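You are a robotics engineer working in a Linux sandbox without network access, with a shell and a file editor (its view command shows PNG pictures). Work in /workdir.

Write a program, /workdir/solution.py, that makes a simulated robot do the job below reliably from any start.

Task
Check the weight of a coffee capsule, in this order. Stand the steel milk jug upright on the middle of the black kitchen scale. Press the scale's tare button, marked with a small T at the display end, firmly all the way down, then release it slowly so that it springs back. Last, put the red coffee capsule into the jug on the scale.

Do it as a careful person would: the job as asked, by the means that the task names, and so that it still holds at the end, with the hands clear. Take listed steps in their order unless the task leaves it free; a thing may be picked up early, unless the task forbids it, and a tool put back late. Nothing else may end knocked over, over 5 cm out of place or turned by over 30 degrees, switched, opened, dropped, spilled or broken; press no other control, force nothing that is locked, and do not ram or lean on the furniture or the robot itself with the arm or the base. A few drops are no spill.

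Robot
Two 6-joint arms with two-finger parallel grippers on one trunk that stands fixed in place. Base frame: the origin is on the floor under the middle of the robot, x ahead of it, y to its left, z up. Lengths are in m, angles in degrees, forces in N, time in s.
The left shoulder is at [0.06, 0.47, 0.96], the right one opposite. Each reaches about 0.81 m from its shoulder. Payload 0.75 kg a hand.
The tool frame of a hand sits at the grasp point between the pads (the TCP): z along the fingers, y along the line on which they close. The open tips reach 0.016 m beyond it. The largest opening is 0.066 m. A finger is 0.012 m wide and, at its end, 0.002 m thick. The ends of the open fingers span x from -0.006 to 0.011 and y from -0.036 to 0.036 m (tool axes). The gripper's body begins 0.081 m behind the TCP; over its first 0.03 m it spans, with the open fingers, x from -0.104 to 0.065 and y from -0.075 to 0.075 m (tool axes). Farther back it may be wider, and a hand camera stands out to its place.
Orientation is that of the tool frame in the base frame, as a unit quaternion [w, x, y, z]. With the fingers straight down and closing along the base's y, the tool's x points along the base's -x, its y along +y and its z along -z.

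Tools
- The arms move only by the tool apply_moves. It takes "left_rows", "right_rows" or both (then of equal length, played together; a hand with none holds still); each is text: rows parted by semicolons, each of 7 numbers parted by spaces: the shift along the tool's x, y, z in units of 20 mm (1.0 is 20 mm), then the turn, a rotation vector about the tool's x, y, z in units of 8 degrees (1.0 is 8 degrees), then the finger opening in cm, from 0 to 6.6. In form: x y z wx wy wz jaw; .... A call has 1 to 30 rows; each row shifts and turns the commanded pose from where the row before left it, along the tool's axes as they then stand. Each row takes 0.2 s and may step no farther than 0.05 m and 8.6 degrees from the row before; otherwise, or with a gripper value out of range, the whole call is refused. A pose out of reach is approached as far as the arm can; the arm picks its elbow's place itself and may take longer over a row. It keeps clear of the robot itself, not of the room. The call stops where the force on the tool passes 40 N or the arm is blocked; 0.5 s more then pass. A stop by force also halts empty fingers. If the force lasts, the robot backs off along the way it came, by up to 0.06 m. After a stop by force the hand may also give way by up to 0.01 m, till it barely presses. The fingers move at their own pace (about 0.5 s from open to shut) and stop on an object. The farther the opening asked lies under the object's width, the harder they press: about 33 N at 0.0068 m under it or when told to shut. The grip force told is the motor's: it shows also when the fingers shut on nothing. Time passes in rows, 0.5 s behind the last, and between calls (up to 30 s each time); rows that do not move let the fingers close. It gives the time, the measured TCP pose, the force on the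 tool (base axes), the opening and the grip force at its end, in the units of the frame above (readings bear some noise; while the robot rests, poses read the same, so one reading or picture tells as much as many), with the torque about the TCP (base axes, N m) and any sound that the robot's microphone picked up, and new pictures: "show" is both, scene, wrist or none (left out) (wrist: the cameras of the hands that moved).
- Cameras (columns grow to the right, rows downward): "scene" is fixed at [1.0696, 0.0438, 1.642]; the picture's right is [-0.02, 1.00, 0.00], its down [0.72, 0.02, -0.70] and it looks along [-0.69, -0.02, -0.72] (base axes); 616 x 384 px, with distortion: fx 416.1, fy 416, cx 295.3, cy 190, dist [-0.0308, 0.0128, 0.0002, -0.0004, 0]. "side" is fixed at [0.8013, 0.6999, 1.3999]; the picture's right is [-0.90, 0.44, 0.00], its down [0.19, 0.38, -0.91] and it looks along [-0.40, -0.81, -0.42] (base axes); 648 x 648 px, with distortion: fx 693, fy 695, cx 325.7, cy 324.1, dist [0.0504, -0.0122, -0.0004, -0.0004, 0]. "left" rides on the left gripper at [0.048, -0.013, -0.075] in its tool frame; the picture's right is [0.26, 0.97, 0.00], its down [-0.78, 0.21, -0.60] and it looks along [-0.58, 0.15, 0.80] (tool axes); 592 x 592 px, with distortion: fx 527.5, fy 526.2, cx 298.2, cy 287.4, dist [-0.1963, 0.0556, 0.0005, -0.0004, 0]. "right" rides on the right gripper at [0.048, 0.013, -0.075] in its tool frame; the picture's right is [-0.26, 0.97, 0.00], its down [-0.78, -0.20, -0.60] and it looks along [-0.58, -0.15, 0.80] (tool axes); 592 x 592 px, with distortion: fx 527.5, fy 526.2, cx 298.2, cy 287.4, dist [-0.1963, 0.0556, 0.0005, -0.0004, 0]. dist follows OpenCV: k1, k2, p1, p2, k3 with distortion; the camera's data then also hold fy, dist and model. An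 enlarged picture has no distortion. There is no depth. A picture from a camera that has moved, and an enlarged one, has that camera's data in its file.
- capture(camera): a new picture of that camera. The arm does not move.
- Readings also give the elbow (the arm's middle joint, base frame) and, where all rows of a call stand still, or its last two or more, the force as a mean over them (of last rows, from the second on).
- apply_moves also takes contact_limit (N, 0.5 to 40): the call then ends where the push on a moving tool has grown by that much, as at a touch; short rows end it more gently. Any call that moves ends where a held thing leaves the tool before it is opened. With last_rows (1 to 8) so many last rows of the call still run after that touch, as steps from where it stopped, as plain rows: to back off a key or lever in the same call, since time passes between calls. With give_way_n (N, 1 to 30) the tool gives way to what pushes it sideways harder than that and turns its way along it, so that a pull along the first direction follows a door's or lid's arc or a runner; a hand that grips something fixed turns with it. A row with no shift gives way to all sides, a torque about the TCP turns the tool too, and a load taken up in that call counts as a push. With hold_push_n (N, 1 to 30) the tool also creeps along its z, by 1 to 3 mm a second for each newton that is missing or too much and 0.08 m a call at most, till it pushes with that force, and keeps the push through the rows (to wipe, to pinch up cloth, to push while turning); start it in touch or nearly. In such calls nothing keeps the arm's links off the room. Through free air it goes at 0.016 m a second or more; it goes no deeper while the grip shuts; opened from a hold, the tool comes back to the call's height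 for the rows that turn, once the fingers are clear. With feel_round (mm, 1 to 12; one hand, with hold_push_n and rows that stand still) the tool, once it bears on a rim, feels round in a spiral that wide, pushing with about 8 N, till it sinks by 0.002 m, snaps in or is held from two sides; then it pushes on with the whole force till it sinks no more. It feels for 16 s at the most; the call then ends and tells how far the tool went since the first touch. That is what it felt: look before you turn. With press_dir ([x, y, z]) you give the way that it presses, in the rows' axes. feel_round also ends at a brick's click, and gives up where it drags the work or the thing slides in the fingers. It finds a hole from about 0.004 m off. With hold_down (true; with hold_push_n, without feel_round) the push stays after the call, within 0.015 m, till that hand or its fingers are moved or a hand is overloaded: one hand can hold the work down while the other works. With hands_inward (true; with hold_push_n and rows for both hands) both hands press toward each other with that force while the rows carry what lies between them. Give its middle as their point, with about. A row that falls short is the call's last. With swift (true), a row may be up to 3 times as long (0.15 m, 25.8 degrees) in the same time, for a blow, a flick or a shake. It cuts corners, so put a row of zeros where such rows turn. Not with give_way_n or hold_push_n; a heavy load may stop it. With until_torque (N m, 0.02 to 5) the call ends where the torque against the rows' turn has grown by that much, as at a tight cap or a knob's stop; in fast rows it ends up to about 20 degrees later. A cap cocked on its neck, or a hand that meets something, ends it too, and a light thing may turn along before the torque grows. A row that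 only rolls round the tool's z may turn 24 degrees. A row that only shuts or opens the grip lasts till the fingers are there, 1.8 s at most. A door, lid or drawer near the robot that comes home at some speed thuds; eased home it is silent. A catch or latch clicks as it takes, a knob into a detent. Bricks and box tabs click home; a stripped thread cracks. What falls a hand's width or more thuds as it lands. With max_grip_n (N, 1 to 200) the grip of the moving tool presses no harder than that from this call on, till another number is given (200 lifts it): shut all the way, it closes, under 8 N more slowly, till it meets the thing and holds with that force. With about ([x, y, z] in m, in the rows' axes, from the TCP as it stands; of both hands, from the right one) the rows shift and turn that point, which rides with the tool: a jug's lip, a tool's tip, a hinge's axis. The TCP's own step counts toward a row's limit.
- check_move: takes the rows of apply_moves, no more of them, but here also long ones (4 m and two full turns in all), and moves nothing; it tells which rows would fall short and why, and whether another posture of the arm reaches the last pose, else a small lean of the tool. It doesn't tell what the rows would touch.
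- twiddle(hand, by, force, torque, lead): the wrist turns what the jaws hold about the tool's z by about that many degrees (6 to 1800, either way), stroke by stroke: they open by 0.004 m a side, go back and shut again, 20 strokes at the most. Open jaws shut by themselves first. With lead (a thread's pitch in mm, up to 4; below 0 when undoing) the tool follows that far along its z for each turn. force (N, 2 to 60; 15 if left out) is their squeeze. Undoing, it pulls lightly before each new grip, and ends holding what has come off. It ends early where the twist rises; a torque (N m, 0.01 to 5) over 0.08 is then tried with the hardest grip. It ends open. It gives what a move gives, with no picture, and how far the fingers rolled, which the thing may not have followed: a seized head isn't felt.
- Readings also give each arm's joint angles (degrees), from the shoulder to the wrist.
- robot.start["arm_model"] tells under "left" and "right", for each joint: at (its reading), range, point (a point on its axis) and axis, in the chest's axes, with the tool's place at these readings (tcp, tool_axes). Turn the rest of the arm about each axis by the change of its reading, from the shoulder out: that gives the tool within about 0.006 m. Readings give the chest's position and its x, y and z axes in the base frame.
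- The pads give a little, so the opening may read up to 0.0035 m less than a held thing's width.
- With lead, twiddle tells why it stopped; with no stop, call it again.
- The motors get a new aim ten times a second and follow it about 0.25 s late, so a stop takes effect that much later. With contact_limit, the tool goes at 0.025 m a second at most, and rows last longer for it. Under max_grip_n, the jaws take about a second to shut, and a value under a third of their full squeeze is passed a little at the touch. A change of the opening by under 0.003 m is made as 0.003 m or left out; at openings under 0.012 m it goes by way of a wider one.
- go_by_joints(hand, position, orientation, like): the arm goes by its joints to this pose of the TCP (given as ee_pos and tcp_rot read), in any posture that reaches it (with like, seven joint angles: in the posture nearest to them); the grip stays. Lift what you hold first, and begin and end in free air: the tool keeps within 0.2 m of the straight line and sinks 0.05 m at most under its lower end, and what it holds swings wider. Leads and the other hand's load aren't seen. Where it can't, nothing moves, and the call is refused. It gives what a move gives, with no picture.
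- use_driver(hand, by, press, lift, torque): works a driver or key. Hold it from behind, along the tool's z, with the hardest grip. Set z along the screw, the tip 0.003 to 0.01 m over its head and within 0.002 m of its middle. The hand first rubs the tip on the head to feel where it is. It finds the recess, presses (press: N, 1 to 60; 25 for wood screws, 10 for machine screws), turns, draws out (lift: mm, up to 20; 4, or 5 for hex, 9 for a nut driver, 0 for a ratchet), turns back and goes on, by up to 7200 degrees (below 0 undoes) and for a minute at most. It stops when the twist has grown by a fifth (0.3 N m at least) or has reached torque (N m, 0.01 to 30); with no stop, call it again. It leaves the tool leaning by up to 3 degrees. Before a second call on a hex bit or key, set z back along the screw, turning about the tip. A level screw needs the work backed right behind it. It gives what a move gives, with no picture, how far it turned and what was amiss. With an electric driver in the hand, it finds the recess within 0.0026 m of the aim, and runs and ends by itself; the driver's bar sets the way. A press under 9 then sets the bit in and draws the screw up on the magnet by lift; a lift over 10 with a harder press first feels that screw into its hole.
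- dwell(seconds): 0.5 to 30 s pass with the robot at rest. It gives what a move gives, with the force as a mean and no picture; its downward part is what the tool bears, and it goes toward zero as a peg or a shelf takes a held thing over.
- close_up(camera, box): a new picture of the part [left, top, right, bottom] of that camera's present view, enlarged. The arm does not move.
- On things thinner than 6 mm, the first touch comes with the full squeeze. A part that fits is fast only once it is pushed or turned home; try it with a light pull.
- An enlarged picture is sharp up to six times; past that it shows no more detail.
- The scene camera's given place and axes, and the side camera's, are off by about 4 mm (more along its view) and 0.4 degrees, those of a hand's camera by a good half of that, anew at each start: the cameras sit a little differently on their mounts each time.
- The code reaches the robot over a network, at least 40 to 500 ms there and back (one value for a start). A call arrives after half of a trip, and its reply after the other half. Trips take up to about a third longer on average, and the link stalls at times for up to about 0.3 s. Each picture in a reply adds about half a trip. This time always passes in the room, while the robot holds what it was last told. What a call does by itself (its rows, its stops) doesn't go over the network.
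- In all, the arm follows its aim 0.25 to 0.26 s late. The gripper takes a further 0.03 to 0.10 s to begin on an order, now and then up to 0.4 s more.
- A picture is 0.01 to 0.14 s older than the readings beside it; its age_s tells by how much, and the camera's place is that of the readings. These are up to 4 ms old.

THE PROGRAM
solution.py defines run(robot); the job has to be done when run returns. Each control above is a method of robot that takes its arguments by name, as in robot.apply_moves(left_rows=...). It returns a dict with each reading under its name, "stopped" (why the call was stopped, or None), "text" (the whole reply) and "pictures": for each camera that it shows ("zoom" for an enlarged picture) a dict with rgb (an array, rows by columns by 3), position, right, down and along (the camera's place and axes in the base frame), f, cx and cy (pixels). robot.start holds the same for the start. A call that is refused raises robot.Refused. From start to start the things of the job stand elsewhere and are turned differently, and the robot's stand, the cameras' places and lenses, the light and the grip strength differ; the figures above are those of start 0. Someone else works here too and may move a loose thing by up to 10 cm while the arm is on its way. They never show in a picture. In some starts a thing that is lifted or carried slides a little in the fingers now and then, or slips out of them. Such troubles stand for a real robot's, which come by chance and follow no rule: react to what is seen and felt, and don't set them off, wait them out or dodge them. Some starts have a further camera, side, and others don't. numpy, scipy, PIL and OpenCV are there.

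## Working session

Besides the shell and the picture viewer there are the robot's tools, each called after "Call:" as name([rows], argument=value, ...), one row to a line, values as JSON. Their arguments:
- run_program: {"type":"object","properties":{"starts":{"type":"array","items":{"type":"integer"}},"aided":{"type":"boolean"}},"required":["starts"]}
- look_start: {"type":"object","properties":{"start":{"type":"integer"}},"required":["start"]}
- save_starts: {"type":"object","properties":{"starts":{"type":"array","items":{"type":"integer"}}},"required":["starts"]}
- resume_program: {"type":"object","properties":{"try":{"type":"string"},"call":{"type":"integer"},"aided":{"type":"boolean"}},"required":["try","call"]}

Start 0 reads:
clock: 0.0
left_ee_pos: [0.2613, 0.1264, 1.1778]
left_tcp_rot: [-0.003, 0.001, 1.0, 0.005]
left_ft_force: [-0.2, 0.5, -1.1]
left_wrist_torque: [-0.05, -0.05, 0.03]
left_opening: 0.0659
left_gripper_force: 0.1
left_joint angles: [59.6, 15.5, 0.0, 45.8, 0.0, 119.4, 59.5]
left_elbow: [0.13, 0.3508, 1.233]
right_ee_pos: [0.2665, -0.1153, 1.1773]
right_tcp_rot: [-0.003, -0.001, 1.0, -0.005]
right_ft_force: [0.5, 1.1, 0.3]
right_wrist_torque: [0.04, 0.02, 0.0]
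right_opening: 0.0659
right_gripper_force: 0.1
right_joint angles: [59.8, 19.4, 0.0, 39.8, 0.0, 121.6, 59.6]
right_elbow: [0.1379, -0.335, 1.2232]
chest position: [0.0, -0.0, 0.9601]
chest axes: [[1.0, -0.0002, 0.0], [0.0002, 1.0, 0.0], [0.0, 0.0, 1.0]]
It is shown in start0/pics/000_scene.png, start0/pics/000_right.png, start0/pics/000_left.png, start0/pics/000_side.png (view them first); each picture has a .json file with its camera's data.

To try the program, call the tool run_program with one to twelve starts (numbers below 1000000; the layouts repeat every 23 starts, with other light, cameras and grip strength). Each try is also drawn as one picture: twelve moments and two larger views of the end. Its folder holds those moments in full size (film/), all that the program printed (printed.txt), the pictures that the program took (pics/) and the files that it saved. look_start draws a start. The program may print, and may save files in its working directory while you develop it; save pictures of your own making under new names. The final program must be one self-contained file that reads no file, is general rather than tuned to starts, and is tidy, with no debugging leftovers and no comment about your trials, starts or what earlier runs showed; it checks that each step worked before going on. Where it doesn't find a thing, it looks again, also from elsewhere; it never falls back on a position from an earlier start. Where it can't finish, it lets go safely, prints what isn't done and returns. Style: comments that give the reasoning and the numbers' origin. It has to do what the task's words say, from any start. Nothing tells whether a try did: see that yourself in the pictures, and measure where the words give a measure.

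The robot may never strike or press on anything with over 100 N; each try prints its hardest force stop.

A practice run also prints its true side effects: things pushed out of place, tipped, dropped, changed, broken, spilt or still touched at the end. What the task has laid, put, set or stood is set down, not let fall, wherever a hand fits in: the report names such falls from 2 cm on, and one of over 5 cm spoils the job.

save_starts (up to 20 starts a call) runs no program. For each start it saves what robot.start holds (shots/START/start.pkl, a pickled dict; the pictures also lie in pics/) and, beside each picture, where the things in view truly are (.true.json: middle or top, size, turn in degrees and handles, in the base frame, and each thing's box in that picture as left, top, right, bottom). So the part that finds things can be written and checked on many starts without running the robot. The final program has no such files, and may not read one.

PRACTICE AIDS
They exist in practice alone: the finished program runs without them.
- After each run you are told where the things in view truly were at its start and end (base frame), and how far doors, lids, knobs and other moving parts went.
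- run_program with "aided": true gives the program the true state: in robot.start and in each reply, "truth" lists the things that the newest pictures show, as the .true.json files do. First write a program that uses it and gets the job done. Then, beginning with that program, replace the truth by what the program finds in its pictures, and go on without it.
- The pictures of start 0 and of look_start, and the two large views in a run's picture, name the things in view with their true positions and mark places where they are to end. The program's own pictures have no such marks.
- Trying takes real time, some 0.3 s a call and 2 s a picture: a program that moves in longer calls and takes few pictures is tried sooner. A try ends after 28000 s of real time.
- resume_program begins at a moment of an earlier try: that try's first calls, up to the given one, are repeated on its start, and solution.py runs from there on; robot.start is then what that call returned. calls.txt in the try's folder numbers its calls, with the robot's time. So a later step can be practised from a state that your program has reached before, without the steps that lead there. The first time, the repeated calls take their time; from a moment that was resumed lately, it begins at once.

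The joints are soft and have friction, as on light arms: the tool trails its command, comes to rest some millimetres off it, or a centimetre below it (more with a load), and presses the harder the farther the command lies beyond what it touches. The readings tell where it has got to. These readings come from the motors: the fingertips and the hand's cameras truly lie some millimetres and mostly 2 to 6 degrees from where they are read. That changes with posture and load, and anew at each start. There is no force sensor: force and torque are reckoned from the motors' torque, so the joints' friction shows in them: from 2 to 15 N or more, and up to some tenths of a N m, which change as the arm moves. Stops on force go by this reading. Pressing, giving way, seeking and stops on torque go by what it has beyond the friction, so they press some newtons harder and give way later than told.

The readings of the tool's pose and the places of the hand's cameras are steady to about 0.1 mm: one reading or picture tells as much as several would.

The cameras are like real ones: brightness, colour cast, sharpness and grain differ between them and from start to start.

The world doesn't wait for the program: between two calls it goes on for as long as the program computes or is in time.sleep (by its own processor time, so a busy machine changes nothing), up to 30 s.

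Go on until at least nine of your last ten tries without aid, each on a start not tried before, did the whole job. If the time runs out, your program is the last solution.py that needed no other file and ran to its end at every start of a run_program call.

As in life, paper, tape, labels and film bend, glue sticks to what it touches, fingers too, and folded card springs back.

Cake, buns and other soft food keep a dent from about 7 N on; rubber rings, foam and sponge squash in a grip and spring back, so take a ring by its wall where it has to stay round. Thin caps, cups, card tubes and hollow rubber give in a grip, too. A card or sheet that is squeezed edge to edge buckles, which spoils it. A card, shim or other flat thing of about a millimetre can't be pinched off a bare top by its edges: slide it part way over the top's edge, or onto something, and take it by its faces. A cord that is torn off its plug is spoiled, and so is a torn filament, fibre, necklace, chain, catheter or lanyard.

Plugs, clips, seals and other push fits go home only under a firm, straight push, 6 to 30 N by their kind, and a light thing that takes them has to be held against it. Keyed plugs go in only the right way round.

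```bash
cd /workdir; ls -laR . | head -50; cat start0/pics/*.json; nproc; free -g; python3 -c "import cv2, scipy, numpy; print(cv2.__version__, scipy.__version__, numpy.__version__)"; pip list 2>/dev/null
```

```text
.:
total 16
drwxr-xr-x  4 agent agent 4096 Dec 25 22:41 .
drwxr-xr-x 22 root  root  4096 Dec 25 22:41 ..
drwxr-xr-x  2 agent agent 4096 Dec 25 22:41 pics
drwxr-xr-x  3 agent agent 4096 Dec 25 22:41 start0

./pics:
total 8
drwxr-xr-x 2 agent agent 4096 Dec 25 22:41 .
drwxr-xr-x 4 agent agent 4096 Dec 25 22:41 ..

./start0:
total 12
drwxr-xr-x 3 agent agent 4096 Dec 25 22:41 .
drwxr-xr-x 4 agent agent 4096 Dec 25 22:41 ..
drwxr-xr-x 2 agent agent 4096 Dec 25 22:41 pics

./start0/pics:
total 1856
drwxr-xr-x 2 agent agent   4096 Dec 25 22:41 .
drwxr-xr-x 3 agent agent   4096 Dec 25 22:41 ..
-rw-r--r-- 1 agent agent    277 Jan  1  1970 000_left.json
-rw-r--r-- 1 agent agent 410107 Jan  1  1970 000_left.png
-rw-r--r-- 1 agent agent    279 Jan  1  1970 000_right.json
-rw-r--r-- 1 agent agent 504345 Jan  1  1970 000_right.png
-rw-r--r-- 1 agent agent    275 Jan  1  1970 000_scene.json
-rw-r--r-- 1 agent agent 354685 Jan  1  1970 000_scene.png
-rw-r--r-- 1 agent agent    278 Jan  1  1970 000_side.json
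-rw-r--r-- 1 agent agent 594903 Jan  1  1970 000_side.png
{"position": [0.2136, 0.1134, 1.2532], "right": [-0.2536, 0.9673, 0.0093], "down": [0.7794, 0.1986, 0.5942], "along": [0.5729, 0.1579, -0.8043], "f": 527.5, "cx": 298.2, "cy": 287.4, "fy": 526.2, "dist": [-0.1963, 0.0556, 0.0005, -0.0004, 0], "model": "radial", "age_s": 0.044}{"position": [0.2189, -0.1019, 1.253], "right": [0.2551, 0.9668, -0.0135], "down": [0.7794, -0.1973, 0.5946], "along": [0.5722, -0.1622, -0.8038], "f": 527.5, "cx": 298.2, "cy": 287.4, "fy": 526.2, "dist": [-0.1963, 0.0556, 0.0005, -0.0004, 0], "model": "radial", "age_s": 0.048}{"position": [1.0696, 0.0438, 1.642], "right": [-0.0227, 0.9997, 0.0], "down": [0.7187, 0.0163, -0.6952], "along": [-0.695, -0.0158, -0.7188], "f": 416.1, "cx": 295.3, "cy": 190.0, "fy": 416.0, "dist": [-0.0308, 0.0128, 0.0002, -0.0004, 0], "model": "radial", "age_s": 0.028}{"position": [0.8013, 0.6999, 1.3999], "right": [-0.8971, 0.4419, 0.0], "down": [0.1853, 0.3761, -0.9079], "along": [-0.4012, -0.8144, -0.4192], "f": 693.0, "cx": 325.7, "cy": 324.1, "fy": 695.0, "dist": [0.0504, -0.0122, -0.0004, -0.0004, 0], "model": "radial", "age_s": 0.035}2
               total        used        free      shared  buff/cache   available
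Mem:               3           0           3           0           0           3
Swap:              0           0           0
4.12.0 1.16.1 2.3.5
```

View /workdir/start0/pics/000_scene.png

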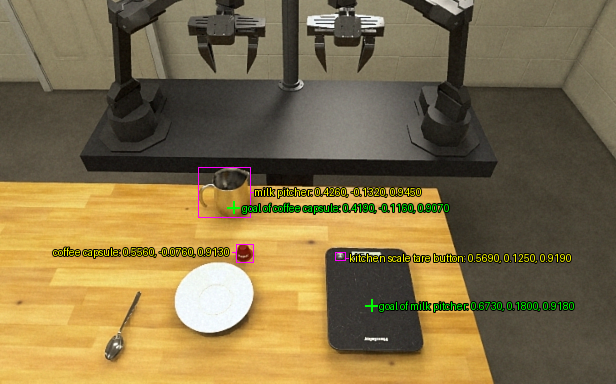

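View /workdir/start0/pics/000_right.png

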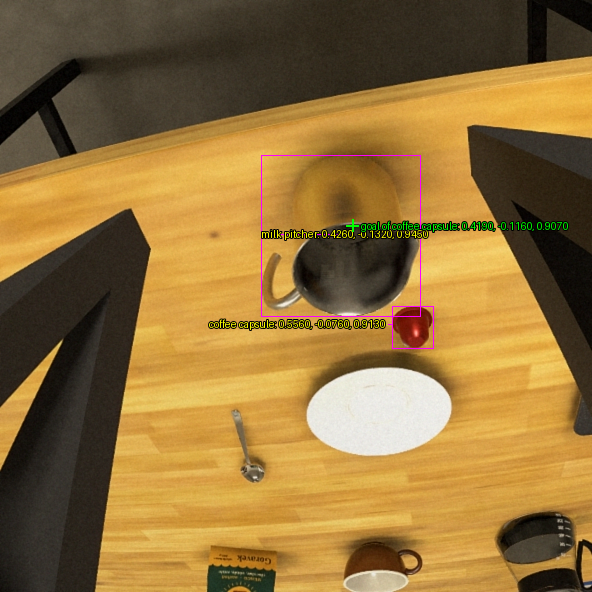

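View /workdir/start0/pics/000_left.png

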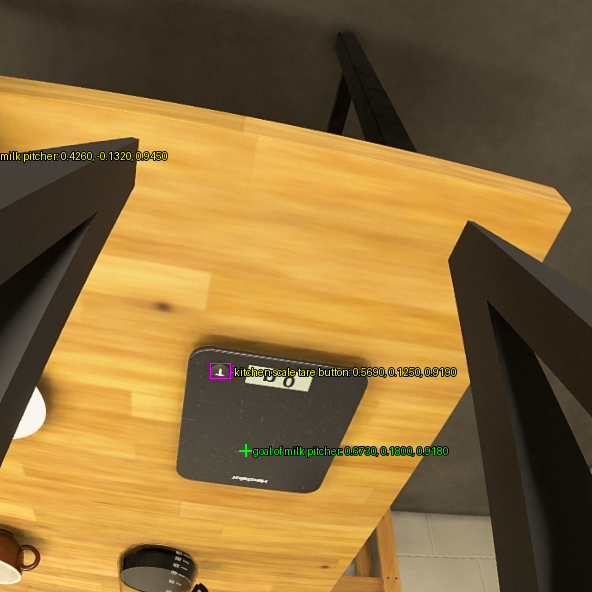

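View /workdir/start0/pics/000_side.png

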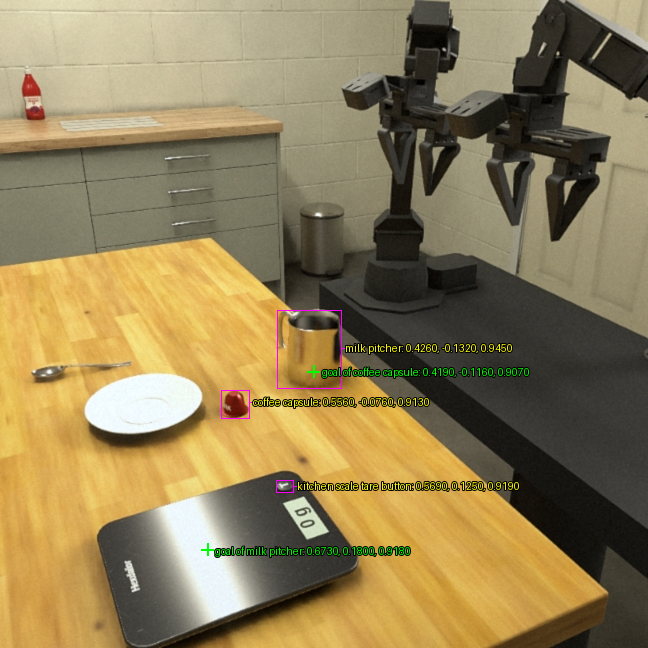

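Call:
save_starts(starts=[0,1,2,3,4,5,6,7,8,9,10,11,12,13,14,15,16,17,18,19])

```text
shots/0: start.pkl, pics/000_scene.true.json, pics/000_right.true.json, pics/000_left.true.json, pics/000_side.true.json
shots/1: start.pkl, pics/000_scene.true.json, pics/000_right.true.json, pics/000_left.true.json, pics/000_side.true.json
shots/2: start.pkl, pics/000_scene.true.json, pics/000_right.true.json, pics/000_left.true.json, pics/000_side.true.json
shots/3: start.pkl, pics/000_scene.true.json, pics/000_right.true.json, pics/000_left.true.json, pics/000_side.true.json
shots/4: start.pkl, pics/000_scene.true.json, pics/000_right.true.json, pics/000_left.true.json, pics/000_side.true.json
shots/5: start.pkl, pics/000_scene.true.json, pics/000_right.true.json, pics/000_left.true.json, pics/000_side.true.json
shots/6: start.pkl, pics/000_scene.true.json, pics/000_right.true.json, pics/000_left.true.json, pics/000_side.true.json
shots/7: start.pkl, pics/000_scene.true.json, pics/000_right.true.json, pics/000_left.true.json, pics/000_side.true.json
shots/8: start.pkl, pics/000_scene.true.json, pics/000_right.true.json, pics/000_left.true.json, pics/000_side.true.json
shots/9: start.pkl, pics/000_scene.true.json, pics/000_right.true.json, pics/000_left.true.json, pics/000_side.true.json
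shots/10: start.pkl, pics/000_scene.true.json, pics/000_right.true.json, pics/000_left.true.json, pics/000_side.true.json
shots/11: start.pkl, pics/000_scene.true.json, pics/000_right.true.json, pics/000_left.true.json, pics/000_side.true.json
shots/12: start.pkl, pics/000_scene.true.json, pics/000_right.true.json, pics/000_left.true.json, pics/000_side.true.json
shots/13: start.pkl, pics/000_scene.true.json, pics/000_right.true.json, pics/000_left.true.json, pics/000_side.true.json
shots/14: start.pkl, pics/000_scene.true.json, pics/000_right.true.json, pics/000_left.true.json, pics/000_side.true.json
shots/15: start.pkl, pics/000_scene.true.json, pics/000_right.true.json, pics/000_left.true.json, pics/000_side.true.json
shots/16: start.pkl, pics/000_scene.true.json, pics/000_right.true.json, pics/000_left.true.json, pics/000_side.true.json
shots/17: start.pkl, pics/000_scene.true.json, pics/000_right.true.json, pics/000_left.true.json, pics/000_side.true.json
shots/18: start.pkl, pics/000_scene.true.json, pics/000_right.true.json, pics/000_left.true.json, pics/000_side.true.json
shots/19: start.pkl, pics/000_scene.true.json, pics/000_right.true.json, pics/000_left.true.json, pics/000_side.true.json
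```

```bash
cd /workdir; ls -R shots/0 shots/1; for f in shots/0/pics/*.true.json; do echo $f; cat $f; echo; done; python3 -c "
import pickle
d=pickle.load(open('shots/0/start.pkl','rb'))
for k,v in d.items():
    if k=='pictures':
        for c,p in v.items():
            print(c,{a:(b if a!='rgb' else b.shape) for a,b in p.items()})
    else: print(k,repr(v))
"
```

```text
shots/0:
pics
start.pkl

shots/0/pics:
000_left.json
000_left.png
000_left.true.json
000_right.json
000_right.png
000_right.true.json
000_scene.json
000_scene.png
000_scene.true.json
000_side.json
000_side.png
000_side.true.json

shots/1:
pics
start.pkl

shots/1/pics:
000_left.json
000_left.png
000_left.true.json
000_right.json
000_right.png
000_right.true.json
000_scene.json
000_scene.png
000_scene.true.json
000_side.json
000_side.png
000_side.true.json
shots/0/pics/000_left.true.json
{"time_s": 0.0, "things": [{"name": "milk pitcher", "centre": [0.426, -0.132, 0.945], "size": [0.113, 0.078, 0.091], "yaw": -67.0, "tilt": 0, "foot_top_z": [0.9, 0.991], "handles": [[0.445, -0.177, 0.955]], "box": [-23, 150, -17, 159]}, {"name": "kitchen scale pan", "top": [0.673, 0.18, 0.918], "size": [0.146, 0.14], "yaw": -90.0}, {"name": "kitchen scale tare button", "centre": [0.569, 0.125, 0.919], "handles": [[0.569, 0.125, 0.921]], "moves": "slides", "axis": [0.0, 0.0, -1.0], "now": -0.0, "shut_open": [0.0, 0.002], "box": [210, 363, 230, 378]}, {"name": "coffee capsule", "centre": [0.556, -0.076, 0.913], "size": [0.037, 0.037, 0.026], "yaw": 91.0, "tilt": 0, "foot_top_z": [0.9, 0.926]}]}
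shots/0/pics/000_right.true.json
{"time_s": 0.0, "things": [{"name": "milk pitcher", "centre": [0.426, -0.132, 0.945], "size": [0.113, 0.078, 0.091], "yaw": -67.0, "tilt": 0, "foot_top_z": [0.9, 0.991], "handles": [[0.445, -0.177, 0.955]], "box": [261, 155, 420, 316]}, {"name": "kitchen scale pan", "top": [0.673, 0.18, 0.918], "size": [0.146, 0.14], "yaw": -90.0}, {"name": "kitchen scale tare button", "centre": [0.569, 0.125, 0.919], "handles": [[0.569, 0.125, 0.921]], "moves": "slides", "axis": [0.0, 0.0, -1.0], "now": -0.0, "shut_open": [0.0, 0.002]}, {"name": "coffee capsule", "centre": [0.556, -0.076, 0.913], "size": [0.037, 0.037, 0.026], "yaw": 91.0, "tilt": 0, "foot_top_z": [0.9, 0.926], "box": [392, 306, 433, 348]}]}
shots/0/pics/000_scene.true.json
{"time_s": 0.0, "things": [{"name": "milk pitcher", "centre": [0.426, -0.132, 0.945], "size": [0.113, 0.078, 0.091], "yaw": -67.0, "tilt": 0, "foot_top_z": [0.9, 0.991], "handles": [[0.445, -0.177, 0.955]], "box": [198, 167, 250, 217]}, {"name": "kitchen scale pan", "top": [0.673, 0.18, 0.918], "size": [0.146, 0.14], "yaw": -90.0}, {"name": "kitchen scale tare button", "centre": [0.569, 0.125, 0.919], "handles": [[0.569, 0.125, 0.921]], "moves": "slides", "axis": [0.0, 0.0, -1.0], "now": -0.0, "shut_open": [0.0, 0.002], "box": [335, 252, 345, 260]}, {"name": "coffee capsule", "centre": [0.556, -0.076, 0.913], "size": [0.037, 0.037, 0.026], "yaw": 91.0, "tilt": 0, "foot_top_z": [0.9, 0.926], "box": [236, 244, 253, 262]}]}
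shots/0/pics/000_side.true.json
{"time_s": 0.0, "things": [{"name": "milk pitcher", "centre": [0.426, -0.132, 0.945], "size": [0.113, 0.078, 0.091], "yaw": -67.0, "tilt": 0, "foot_top_z": [0.9, 0.991], "handles": [[0.445, -0.177, 0.955]], "box": [277, 310, 341, 388]}, {"name": "kitchen scale pan", "top": [0.673, 0.18, 0.918], "size": [0.146, 0.14], "yaw": -90.0}, {"name": "kitchen scale tare button", "centre": [0.569, 0.125, 0.919], "handles": [[0.569, 0.125, 0.921]], "moves": "slides", "axis": [0.0, 0.0, -1.0], "now": -0.0, "shut_open": [0.0, 0.002], "box": [276, 480, 293, 492]}, {"name": "coffee capsule", "centre": [0.556, -0.076, 0.913], "size": [0.037, 0.037, 0.026], "yaw": 91.0, "tilt": 0, "foot_top_z": [0.9, 0.926], "box": [221, 390, 249, 418]}]}
stopped None
text 'clock: 0.0\nleft_ee_pos: [0.2613, 0.1264, 1.1778]\nleft_tcp_rot: [-0.003, 0.001, 1.0, 0.005]\nleft_ft_force: [-0.2, 0.5, -1.1]\nleft_wrist_torque: [-0.05, -0.05, 0.03]\nleft_opening: 0.0659\nleft_gripper_force: 0.1\nleft_joint angles: [59.6, 15.5, 0.0, 45.8, 0.0, 119.4, 59.5]\nleft_elbow: [0.13, 0.3508, 1.233]\nright_ee_pos: [0.2665, -0.1153, 1.1773]\nright_tcp_rot: [-0.003, -0.001, 1.0, -0.005]\nright_ft_force: [0.5, 1.1, 0.3]\nright_wrist_torque: [0.04, 0.02, 0.0]\nright_opening: 0.0659\nright_gripper_force: 0.1\nright_joint angles: [59.8, 19.4, 0.0, 39.8, 0.0, 121.6, 59.6]\nright_elbow: [0.1379, -0.335, 1.2232]\nchest position: [0.0, -0.0, 0.9601]\nchest axes: [[1.0, -0.0002, 0.0], [0.0002, 1.0, 0.0], [0.0, 0.0, 1.0]]'
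clock 0.0
left_ee_pos [0.2613, 0.1264, 1.1778]
left_tcp_rot [-0.003, 0.001, 1.0, 0.005]
left_ft_force [-0.2, 0.5, -1.1]
left_wrist_torque [-0.05, -0.05, 0.03]
left_opening 0.0659
left_gripper_force 0.1
left_joint angles [59.6, 15.5, 0.0, 45.8, 0.0, 119.4, 59.5]
left_elbow [0.13, 0.3508, 1.233]
right_ee_pos [0.2665, -0.1153, 1.1773]
right_tcp_rot [-0.003, -0.001, 1.0, -0.005]
right_ft_force [0.5, 1.1, 0.3]
right_wrist_torque [0.04, 0.02, 0.0]
right_opening 0.0659
right_gripper_force 0.1
right_joint angles [59.8, 19.4, 0.0, 39.8, 0.0, 121.6, 59.6]
right_elbow [0.1379, -0.335, 1.2232]
chest position [0.0, -0.0, 0.9601]
chest axes [[1.0, -0.0002, 0.0], [0.0002, 1.0, 0.0], [0.0, 0.0, 1.0]]
scene {'position': array([1.0696, 0.0438, 1.642 ]), 'right': array([-0.0227,  0.9997,  0.    ]), 'down': array([ 0.7187,  0.0163, -0.6952]), 'along': array([-0.695 , -0.0158, -0.7188]), 'f': 416.1, 'cx': 295.3, 'cy': 190.0, 'fy': 416.0, 'dist': array([-0.0308,  0.0128,  0.0002, -0.0004,  0.    ]), 'model': 'radial', 'age_s': 0.028, 'rgb': (384, 616, 3)}
right {'position': array([ 0.2189, -0.1019,  1.253 ]), 'right': array([ 0.2551,  0.9668, -0.0135]), 'down': array([ 0.7794, -0.1973,  0.5946]), 'along': array([ 0.5722, -0.1622, -0.8038]), 'f': 527.5, 'cx': 298.2, 'cy': 287.4, 'fy': 526.2, 'dist': array([-0.1963,  0.0556,  0.0005, -0.0004,  0.    ]), 'model': 'radial', 'age_s': 0.048, 'rgb': (592, 592, 3)}
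left {'position': array([0.2136, 0.1134, 1.2532]), 'right': array([-0.2536,  0.9673,  0.0093]), 'down': array([0.7794, 0.1986, 0.5942]), 'along': array([ 0.5729,  0.1579, -0.8043]), 'f': 527.5, 'cx': 298.2, 'cy': 287.4, 'fy': 526.2, 'dist': array([-0.1963,  0.0556,  0.0005, -0.0004,  0.    ]), 'model': 'radial', 'age_s': 0.044, 'rgb': (592, 592, 3)}
side {'position': array([0.8013, 0.6999, 1.3999]), 'right': array([-0.8971,  0.4419,  0.    ]), 'down': array([ 0.1853,  0.3761, -0.9079]), 'along': array([-0.4012, -0.8144, -0.4192]), 'f': 693.0, 'cx': 325.7, 'cy': 324.1, 'fy': 695.0, 'dist': array([ 0.0504, -0.0122, -0.0004, -0.0004,  0.    ]), 'model': 'radial', 'age_s': 0.035, 'rgb': (648, 648, 3)}
arm_model {'left': {'at': [59.64, 15.47, 0.0, 45.77, 0.0, 119.4, 59.52], 'range': [[-175.0, 175.0], [-104.0, 70.0], [0.0, 0.0], [2.0, 178.0], [-175.0, 175.0], [-105.0, 126.0], [-175.0, 175.0]], 'point': [[0.06, 0.47, -0.048], [0.06, 0.47, 0.0], [0.06, 0.47, 0.0], [0.1295, 0.3514, 0.2732], [0.2181, 0.2001, 0.3695], [0.2624, 0.1245, 0.4176], [0.2618, 0.1255, 0.3128]], 'axis': [[0.0, 0.0, -1.0], [0.8628, 0.5055, 0.0], [0.0, 0.0, 0.0], [0.8628, 0.5055, 0.0], [-0.4431, 0.7564, -0.4811], [0.8628, 0.5055, -0.0001], [0.0057, -0.0096, 0.9999]], 'slides': [False, False, False, False, False, False, False], 'tcp': [0.2613, 0.1264, 0.2178], 'tool_axes': [[-1.0, 0.0013, 0.0049], [0.0014, 1.0, 0.0096], [-0.0049, 0.0096, -0.9999]]}, 'right': {'at': [59.81, 19.38, 0.0, 39.79, 0.01, 121.56, 59.63], 'range': [[-175.0, 175.0], [-104.0, 70.0], [0.0, 0.0], [2.0, 178.0], [-175.0, 175.0], [-105.0, 126.0], [-175.0, 175.0]], 'point': [[0.06, -0.47, -0.0481], [0.06, -0.47, 0.0], [0.06, -0.47, 0.0], [0.1383, -0.3354, 0.2632], [0.2247, -0.187, 0.3657], [0.2679, -0.1127, 0.417], [0.2672, -0.1139, 0.3123]],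 'axis': [[0.0, 0.0, 1.0], [-0.8644, 0.5029, 0.0], [0.0, 0.0, 0.0], [-0.8644, 0.5029, 0.0], [0.4318, 0.7422, 0.5125], [-0.8644, 0.5028, 0.0001], [-0.0065, -0.011, -0.9999]], 'slides': [False, False, False, False, False, False, False], 'tcp': [0.2666, -0.1149, 0.2173], 'tool_axes': [[-1.0, -0.0024, 0.0058], [-0.0025, 0.9999, -0.011], [-0.0057, -0.011, -0.9999]]}}
```

Call:
save_starts(starts=[20,21,22,23,24,25,26,27,28,29,30,31,32,33,34,35,36,37,38,39])

```text
shots/20: start.pkl, pics/000_scene.true.json, pics/000_right.true.json, pics/000_left.true.json, pics/000_side.true.json
shots/21: start.pkl, pics/000_scene.true.json, pics/000_right.true.json, pics/000_left.true.json, pics/000_side.true.json
shots/22: start.pkl, pics/000_scene.true.json, pics/000_right.true.json, pics/000_left.true.json, pics/000_side.true.json
shots/23: start.pkl, pics/000_scene.true.json, pics/000_right.true.json, pics/000_left.true.json, pics/000_side.true.json
shots/24: start.pkl, pics/000_scene.true.json, pics/000_right.true.json, pics/000_left.true.json, pics/000_side.true.json
shots/25: start.pkl, pics/000_scene.true.json, pics/000_right.true.json, pics/000_left.true.json, pics/000_side.true.json
shots/26: start.pkl, pics/000_scene.true.json, pics/000_right.true.json, pics/000_left.true.json, pics/000_side.true.json
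shots/27: start.pkl, pics/000_scene.true.json, pics/000_right.true.json, pics/000_left.true.json, pics/000_side.true.json
shots/28: start.pkl, pics/000_scene.true.json, pics/000_right.true.json, pics/000_left.true.json, pics/000_side.true.json
shots/29: start.pkl, pics/000_scene.true.json, pics/000_right.true.json, pics/000_left.true.json, pics/000_side.true.json
shots/30: start.pkl, pics/000_scene.true.json, pics/000_right.true.json, pics/000_left.true.json, pics/000_side.true.json
shots/31: start.pkl, pics/000_scene.true.json, pics/000_right.true.json, pics/000_left.true.json, pics/000_side.true.json
shots/32: start.pkl, pics/000_scene.true.json, pics/000_right.true.json, pics/000_left.true.json, pics/000_side.true.json
shots/33: start.pkl, pics/000_scene.true.json, pics/000_right.true.json, pics/000_left.true.json, pics/000_side.true.json
shots/34: start.pkl, pics/000_scene.true.json, pics/000_right.true.json, pics/000_left.true.json, pics/000_side.true.json
shots/35: start.pkl, pics/000_scene.true.json, pics/000_right.true.json, pics/000_left.true.json, pics/000_side.true.json
shots/36: start.pkl, pics/000_scene.true.json, pics/000_right.true.json, pics/000_left.true.json, pics/000_side.true.json
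shots/37: start.pkl, pics/000_scene.true.json, pics/000_right.true.json, pics/000_left.true.json, pics/000_side.true.json
shots/38: start.pkl, pics/000_scene.true.json, pics/000_right.true.json, pics/000_left.true.json, pics/000_side.true.json
shots/39: start.pkl, pics/000_scene.true.json, pics/000_right.true.json, pics/000_left.true.json, pics/000_side.true.json
```

```bash
cd /workdir; mkdir -p dev; cat > dev/summ.py <<'E'
import pickle, json, glob, numpy as np
from PIL import Image, ImageDraw
for s in range(40):
    d=pickle.load(open(f'shots/{s}/start.pkl','rb'))
    t={x['name']:x for x in json.load(open(f'shots/{s}/pics/000_scene.true.json'))['things']}
    j=t['milk pitcher'];p=t['kitchen scale pan'];b=t['kitchen scale tare button'];c=t['coffee capsule']
    print(s,'jug',j['centre'],j['size'],j['yaw'],'pan',p['top'],p['size'],p['yaw'],'btn',b['centre'],'cap',c['centre'],c['size'],c['tilt'], d['chest position'], np.round(d['scene']['position'],2), list(t.keys())[4:])
for k in range(2):
    W=Image.new('RGB',(616*3,384*4))
    for i in range(12):
        s=k*12+i
        im=Image.open(f'shots/{s}/pics/000_scene.png').convert('RGB')
        ImageDraw.Draw(im).text((5,5),str(s),fill=(255,0,0))
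        W.paste(im,((i%3)*616,(i//3)*384))
    W.save(f'dev/m{k}.png')
E
python3 dev/summ.py
```

```text
Traceback (most recent call last):
  File "/workdir/dev/summ.py", line 7, in <module>
    print(s,'jug',j['centre'],j['size'],j['yaw'],'pan',p['top'],p['size'],p['yaw'],'btn',b['centre'],'cap',c['centre'],c['size'],c['tilt'], d['chest position'], np.round(d['scene']['position'],2), list(t.keys())[4:])
                                                                                                                                                                          ~^^^^^^^^^
KeyError: 'scene'
```

View /workdir/dev/m0.png

```text
The path /workdir/dev/m0.png does not exist. Please provide a valid path.
```

View /workdir/dev/m1.png

```text
The path /workdir/dev/m1.png does not exist. Please provide a valid path.
```

```bash
cd /workdir; sed -i "s/d\['scene'\]/d['pictures']['scene']/; s/list(t.keys())\[4:\]/list(t.keys())[4:], list(d['pictures'])/" dev/summ.py; python3 dev/summ.py
```

```text
0 jug [0.426, -0.132, 0.945] [0.113, 0.078, 0.091] -67.0 pan [0.673, 0.18, 0.918] [0.146, 0.14] -90.0 btn [0.569, 0.125, 0.919] cap [0.556, -0.076, 0.913] [0.037, 0.037, 0.026] 0 [0.0, -0.0, 0.9601] [1.07 0.04 1.64] [] ['scene', 'right', 'left', 'side']
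1 jug [0.313, -0.128, 0.945] [0.113, 0.078, 0.091] -135.0 pan [0.628, 0.078, 0.918] [0.146, 0.14] -90.0 btn [0.524, 0.023, 0.919] cap [0.541, -0.082, 0.913] [0.037, 0.037, 0.026] 0 [-0.0001, 0.0001, 0.9601] [ 1.03 -0.17  1.61] ['kitchen scale', 'saucer'] ['scene', 'right', 'left', 'side']
2 jug [0.452, -0.164, 0.945] [0.113, 0.078, 0.091] -52.0 pan [0.616, 0.03, 0.918] [0.146, 0.14] -90.0 btn [0.512, -0.025, 0.919] cap [0.666, -0.11, 0.913] [0.037, 0.037, 0.026] 0 [0.0001, 0.0, 0.96] [1.08 0.15 1.69] ['saucer', 'kitchen scale'] ['scene', 'right', 'left', 'side']
3 jug [0.365, -0.148, 0.945] [0.113, 0.078, 0.091] -30.0 pan [0.551, 0.08, 0.918] [0.146, 0.14] -90.0 btn [0.447, 0.025, 0.919] cap [0.541, -0.098, 0.913] [0.037, 0.037, 0.026] 0 [-0.0001, -0.0001, 0.9602] [ 0.24 -0.48  1.74] ['kitchen scale', 'saucer'] ['scene', 'right', 'left', 'side']
4 jug [0.398, 0.062, 0.945] [0.113, 0.078, 0.091] 137.0 pan [0.594, 0.23, 0.918] [0.146, 0.14] -90.0 btn [0.49, 0.175, 0.919] cap [0.503, 0.085, 0.913] [0.037, 0.037, 0.026] 0 [0.0002, -0.0001, 0.9599] [ 0.74 -0.72  1.66] ['kitchen scale'] ['scene', 'right', 'left', 'side']
5 jug [0.386, -0.026, 0.945] [0.113, 0.078, 0.091] -163.0 pan [0.628, 0.197, 0.918] [0.146, 0.14] -90.0 btn [0.524, 0.142, 0.919] cap [0.445, 0.106, 0.913] [0.037, 0.037, 0.026] 0 [0.0, -0.0002, 0.9598] [ 0.96 -0.09  1.83] ['kitchen scale'] ['scene', 'right', 'left', 'side']
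6 jug [0.355, 0.006, 0.945] [0.113, 0.078, 0.091] -36.0 pan [0.537, 0.28, 0.918] [0.146, 0.14] -90.0 btn [0.433, 0.225, 0.919] cap [0.531, 0.138, 0.913] [0.037, 0.037, 0.026] 0 [-0.0, 0.0, 0.9601] [0.8  0.44 1.75] ['kitchen scale'] ['scene', 'right', 'left', 'side']
7 jug [0.362, -0.122, 0.945] [0.113, 0.078, 0.091] 136.0 pan [0.628, 0.117, 0.918] [0.146, 0.14] -90.0 btn [0.524, 0.062, 0.919] cap [0.45, 0.063, 0.913] [0.037, 0.037, 0.026] 0 [-0.0, -0.0001, 0.9599] [0.99 0.38 1.75] ['teaspoon'] ['scene', 'right', 'left', 'side']
8 jug [0.427, -0.088, 0.945] [0.113, 0.078, 0.091] 69.0 pan [0.685, 0.18, 0.918] [0.146, 0.14] -90.0 btn [0.581, 0.125, 0.919] cap [0.656, 0.035, 0.913] [0.037, 0.037, 0.026] 0 [0.0001, 0.0001, 0.96] [0.69 0.56 1.66] [] ['scene', 'right', 'left', 'side']
9 jug [0.311, -0.12, 0.945] [0.113, 0.078, 0.091] 6.0 pan [0.487, 0.08, 0.918] [0.146, 0.14] -90.0 btn [0.383, 0.025, 0.919] cap [0.312, -0.021, 0.913] [0.037, 0.037, 0.026] 0 [0.0, 0.0, 0.96] [0.71 0.37 1.65] ['saucer', 'kitchen scale'] ['scene', 'right', 'left', 'side']
10 jug [0.361, 0.011, 0.945] [0.113, 0.078, 0.091] 167.0 pan [0.562, 0.18, 0.918] [0.146, 0.14] -90.0 btn [0.458, 0.125, 0.919] cap [0.58, 0.056, 0.913] [0.037, 0.037, 0.026] 0 [-0.0001, -0.0, 0.9599] [0.98 0.36 1.54] ['kitchen scale'] ['scene', 'right', 'left', 'side']
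11 jug [0.299, -0.134, 0.945] [0.113, 0.078, 0.091] 124.0 pan [0.523, 0.08, 0.918] [0.146, 0.14] -90.0 btn [0.419, 0.025, 0.919] cap [0.519, -0.098, 0.913] [0.037, 0.037, 0.026] 0 [0.0, -0.0001, 0.9602] [0.77 0.67 1.61] ['saucer', 'kitchen scale'] ['scene', 'right', 'left', 'side']
12 jug [0.459, -0.115, 0.945] [0.113, 0.078, 0.091] 146.0 pan [0.692, 0.18, 0.918] [0.146, 0.14] -90.0 btn [0.588, 0.125, 0.919] cap [0.506, 0.001, 0.913] [0.037, 0.037, 0.026] 0 [0.0, -0.0, 0.9602] [ 0.86 -0.38  1.69] [] ['scene', 'right', 'left', 'side']
13 jug [0.363, 0.065, 0.945] [0.113, 0.078, 0.091] 26.0 pan [0.628, 0.245, 0.918] [0.146, 0.14] -90.0 btn [0.524, 0.19, 0.919] cap [0.508, 0.034, 0.913] [0.037, 0.037, 0.026] 0 [0.0001, 0.0001, 0.9599] [0.77 0.33 1.85] ['kitchen scale'] ['scene', 'right', 'left', 'side']
14 jug [0.428, -0.113, 0.945] [0.113, 0.078, 0.091] -17.0 pan [0.628, 0.084, 0.918] [0.146, 0.14] -90.0 btn [0.524, 0.029, 0.919] cap [0.627, -0.051, 0.913] [0.037, 0.037, 0.026] 0 [0.0002, 0.0, 0.96] [1.1  0.14 1.5 ] ['kitchen scale'] ['scene', 'right', 'left', 'side']
15 jug [0.521, -0.041, 0.945] [0.113, 0.078, 0.091] 91.0 pan [0.694, 0.18, 0.918] [0.146, 0.14] -90.0 btn [0.59, 0.125, 0.919] cap [0.617, 0.025, 0.913] [0.037, 0.037, 0.026] 0 [0.0, 0.0, 0.9601] [0.84 0.57 1.61] [] ['scene', 'right', 'left', 'side']
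16 jug [0.371, -0.087, 0.945] [0.113, 0.078, 0.091] -143.0 pan [0.547, 0.13, 0.918] [0.146, 0.14] -90.0 btn [0.443, 0.075, 0.919] cap [0.347, 0.033, 0.913] [0.037, 0.037, 0.026] 0 [-0.0, 0.0002, 0.96] [0.36 0.65 1.77] ['saucer'] ['scene', 'right', 'left', 'side']
17 jug [0.363, -0.203, 0.945] [0.113, 0.078, 0.091] -118.0 pan [0.564, 0.13, 0.918] [0.146, 0.14] -90.0 btn [0.46, 0.075, 0.919] cap [0.387, -0.017, 0.913] [0.037, 0.037, 0.026] 0 [-0.0001, 0.0, 0.9599] [0.9  0.98 1.76] ['saucer'] ['scene', 'right', 'left', 'side']
18 jug [0.329, -0.097, 0.945] [0.113, 0.078, 0.091] -92.0 pan [0.472, 0.18, 0.918] [0.146, 0.14] -90.0 btn [0.368, 0.125, 0.919] cap [0.392, 0.057, 0.913] [0.037, 0.037, 0.026] 0 [-0.0, -0.0002, 0.9602] [ 1.07 -0.11  1.55] ['kitchen scale'] ['scene', 'right', 'left', 'side']
19 jug [0.382, 0.063, 0.945] [0.113, 0.078, 0.091] 136.0 pan [0.504, 0.334, 0.918] [0.146, 0.14] -45.0 btn [0.47, 0.222, 0.919] cap [0.613, 0.213, 0.913] [0.037, 0.037, 0.026] 0 [0.0001, 0.0, 0.9599] [ 0.97 -0.22  1.8 ] ['kitchen scale'] ['scene', 'right', 'left', 'side']
20 jug [0.348, 0.144, 0.945] [0.113, 0.078, 0.091] 79.0 pan [0.572, 0.23, 0.918] [0.146, 0.14] -90.0 btn [0.468, 0.175, 0.919] cap [0.469, 0.058, 0.913] [0.037, 0.037, 0.026] 0 [-0.0, 0.0001, 0.9601] [0.73 0.6  1.59] ['kitchen scale'] ['scene', 'right', 'left', 'side']
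21 jug [0.432, -0.093, 0.945] [0.113, 0.078, 0.091] -68.0 pan [0.628, 0.093, 0.918] [0.146, 0.14] -90.0 btn [0.524, 0.038, 0.919] cap [0.626, -0.074, 0.913] [0.037, 0.037, 0.026] 0 [-0.0001, -0.0001, 0.96] [ 0.88 -0.37  1.64] ['kitchen scale'] ['scene', 'right', 'left', 'side']
22 jug [0.35, -0.113, 0.945] [0.113, 0.078, 0.091] 97.0 pan [0.506, 0.08, 0.918] [0.146, 0.14] -90.0 btn [0.402, 0.025, 0.919] cap [0.507, -0.102, 0.913] [0.037, 0.037, 0.026] 0 [-0.0001, 0.0, 0.9598] [0.32 0.63 1.78] ['saucer', 'kitchen scale'] ['scene', 'right', 'left', 'side']
23 jug [0.426, -0.132, 0.945] [0.113, 0.078, 0.091] -67.0 pan [0.673, 0.18, 0.918] [0.146, 0.14] -90.0 btn [0.569, 0.125, 0.919] cap [0.556, -0.076, 0.913] [0.037, 0.037, 0.026] 0 [-0.0, 0.0001, 0.96] [0.06 0.56 1.78] [] ['scene', 'right', 'left', 'side']
24 jug [0.313, -0.128, 0.945] [0.113, 0.078, 0.091] -135.0 pan [0.628, 0.078, 0.918] [0.146, 0.14] -90.0 btn [0.524, 0.023, 0.919] cap [0.541, -0.082, 0.913] [0.037, 0.037, 0.026] 0 [0.0, -0.0002, 0.9599] [0.56 0.78 1.67] [] ['scene', 'right', 'left', 'side']
25 jug [0.452, -0.164, 0.945] [0.113, 0.078, 0.091] -52.0 pan [0.616, 0.03, 0.918] [0.146, 0.14] -90.0 btn [0.512, -0.025, 0.919] cap [0.666, -0.11, 0.913] [0.037, 0.037, 0.026] 0 [-0.0, 0.0, 0.9598] [0.79 0.79 1.52] [] ['scene', 'right', 'left', 'side']
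26 jug [0.365, -0.148, 0.945] [0.113, 0.078, 0.091] -30.0 pan [0.551, 0.08, 0.918] [0.146, 0.14] -90.0 btn [0.447, 0.025, 0.919] cap [0.541, -0.098, 0.913] [0.037, 0.037, 0.026] 0 [-0.0001, 0.0, 0.96] [ 0.9  -0.06  1.73] ['saucer'] ['scene', 'right', 'left', 'side']
27 jug [0.398, 0.062, 0.945] [0.113, 0.078, 0.091] 137.0 pan [0.594, 0.23, 0.918] [0.146, 0.14] -90.0 btn [0.49, 0.175, 0.919] cap [0.503, 0.085, 0.913] [0.037, 0.037, 0.026] 0 [0.0003, 0.0002, 0.96] [ 1.01 -0.    1.79] ['kitchen scale'] ['scene', 'right', 'left', 'side']
28 jug [0.386, -0.026, 0.945] [0.113, 0.078, 0.091] -163.0 pan [0.628, 0.197, 0.918] [0.146, 0.14] -90.0 btn [0.524, 0.142, 0.919] cap [0.445, 0.106, 0.913] [0.037, 0.037, 0.026] 0 [0.0, -0.0001, 0.9601] [1.   0.   1.79] ['kitchen scale'] ['scene', 'right', 'left', 'side']
29 jug [0.355, 0.006, 0.945] [0.113, 0.078, 0.091] -36.0 pan [0.537, 0.28, 0.918] [0.146, 0.14] -90.0 btn [0.433, 0.225, 0.919] cap [0.531, 0.138, 0.913] [0.037, 0.037, 0.026] 0 [0.0, 0.0001, 0.9599] [0.94 0.05 1.82] ['kitchen scale', 'saucer'] ['scene', 'right', 'left', 'side']
30 jug [0.362, -0.122, 0.945] [0.113, 0.078, 0.091] 136.0 pan [0.628, 0.117, 0.918] [0.146, 0.14] -90.0 btn [0.524, 0.062, 0.919] cap [0.45, 0.063, 0.913] [0.037, 0.037, 0.026] 0 [-0.0001, -0.0, 0.96] [0.8  0.26 1.77] ['kitchen scale'] ['scene', 'right', 'left', 'side']
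31 jug [0.427, -0.088, 0.945] [0.113, 0.078, 0.091] 69.0 pan [0.685, 0.18, 0.918] [0.146, 0.14] -90.0 btn [0.581, 0.125, 0.919] cap [0.656, 0.035, 0.913] [0.037, 0.037, 0.026] 0 [-0.0002, 0.0001, 0.96] [0.8  0.56 1.66] ['kitchen scale'] ['scene', 'right', 'left', 'side']
32 jug [0.311, -0.12, 0.945] [0.113, 0.078, 0.091] 6.0 pan [0.487, 0.08, 0.918] [0.146, 0.14] -90.0 btn [0.383, 0.025, 0.919] cap [0.312, -0.021, 0.913] [0.037, 0.037, 0.026] 0 [-0.0001, -0.0, 0.9598] [ 0.74 -0.31  1.68] ['saucer', 'kitchen scale'] ['scene', 'right', 'left', 'side']
33 jug [0.361, 0.011, 0.945] [0.113, 0.078, 0.091] 167.0 pan [0.562, 0.18, 0.918] [0.146, 0.14] -90.0 btn [0.458, 0.125, 0.919] cap [0.58, 0.056, 0.913] [0.037, 0.037, 0.026] 0 [-0.0, -0.0, 0.9599] [ 0.92 -0.08  1.81] ['kitchen scale'] ['scene', 'right', 'left', 'side']
34 jug [0.299, -0.134, 0.945] [0.113, 0.078, 0.091] 124.0 pan [0.523, 0.08, 0.918] [0.146, 0.14] -90.0 btn [0.419, 0.025, 0.919] cap [0.519, -0.098, 0.913] [0.037, 0.037, 0.026] 0 [0.0001, 0.0, 0.9599] [ 0.81 -0.04  1.79] ['saucer', 'kitchen scale'] ['scene', 'right', 'left', 'side']
35 jug [0.459, -0.115, 0.945] [0.113, 0.078, 0.091] 146.0 pan [0.692, 0.18, 0.918] [0.146, 0.14] -90.0 btn [0.588, 0.125, 0.919] cap [0.506, 0.001, 0.913] [0.037, 0.037, 0.026] 0 [0.0001, -0.0, 0.9602] [ 1.07 -0.18  1.63] [] ['scene', 'right', 'left', 'side']
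36 jug [0.363, 0.065, 0.945] [0.113, 0.078, 0.091] 26.0 pan [0.628, 0.245, 0.918] [0.146, 0.14] -90.0 btn [0.524, 0.19, 0.919] cap [0.508, 0.034, 0.913] [0.037, 0.037, 0.026] 0 [0.0, -0.0, 0.96] [0.91 0.48 1.64] ['kitchen scale'] ['scene', 'right', 'left', 'side']
37 jug [0.428, -0.113, 0.945] [0.113, 0.078, 0.091] -17.0 pan [0.628, 0.084, 0.918] [0.146, 0.14] -90.0 btn [0.524, 0.029, 0.919] cap [0.627, -0.051, 0.913] [0.037, 0.037, 0.026] 0 [0.0, 0.0002, 0.96] [0.94 0.57 1.64] [] ['scene', 'right', 'left', 'side']
38 jug [0.521, -0.041, 0.945] [0.113, 0.078, 0.091] 91.0 pan [0.694, 0.18, 0.918] [0.146, 0.14] -90.0 btn [0.59, 0.125, 0.919] cap [0.617, 0.025, 0.913] [0.037, 0.037, 0.026] 0 [0.0001, -0.0, 0.9601] [ 1.17 -0.22  1.69] [] ['scene', 'right', 'left', 'side']
39 jug [0.371, -0.087, 0.945] [0.113, 0.078, 0.091] -143.0 pan [0.547, 0.13, 0.918] [0.146, 0.14] -90.0 btn [0.443, 0.075, 0.919] cap [0.347, 0.033, 0.913] [0.037, 0.037, 0.026] 0 [-0.0, -0.0, 0.96] [ 1.08 -0.15  1.58] ['kitchen scale'] ['scene', 'right', 'left', 'side']
```

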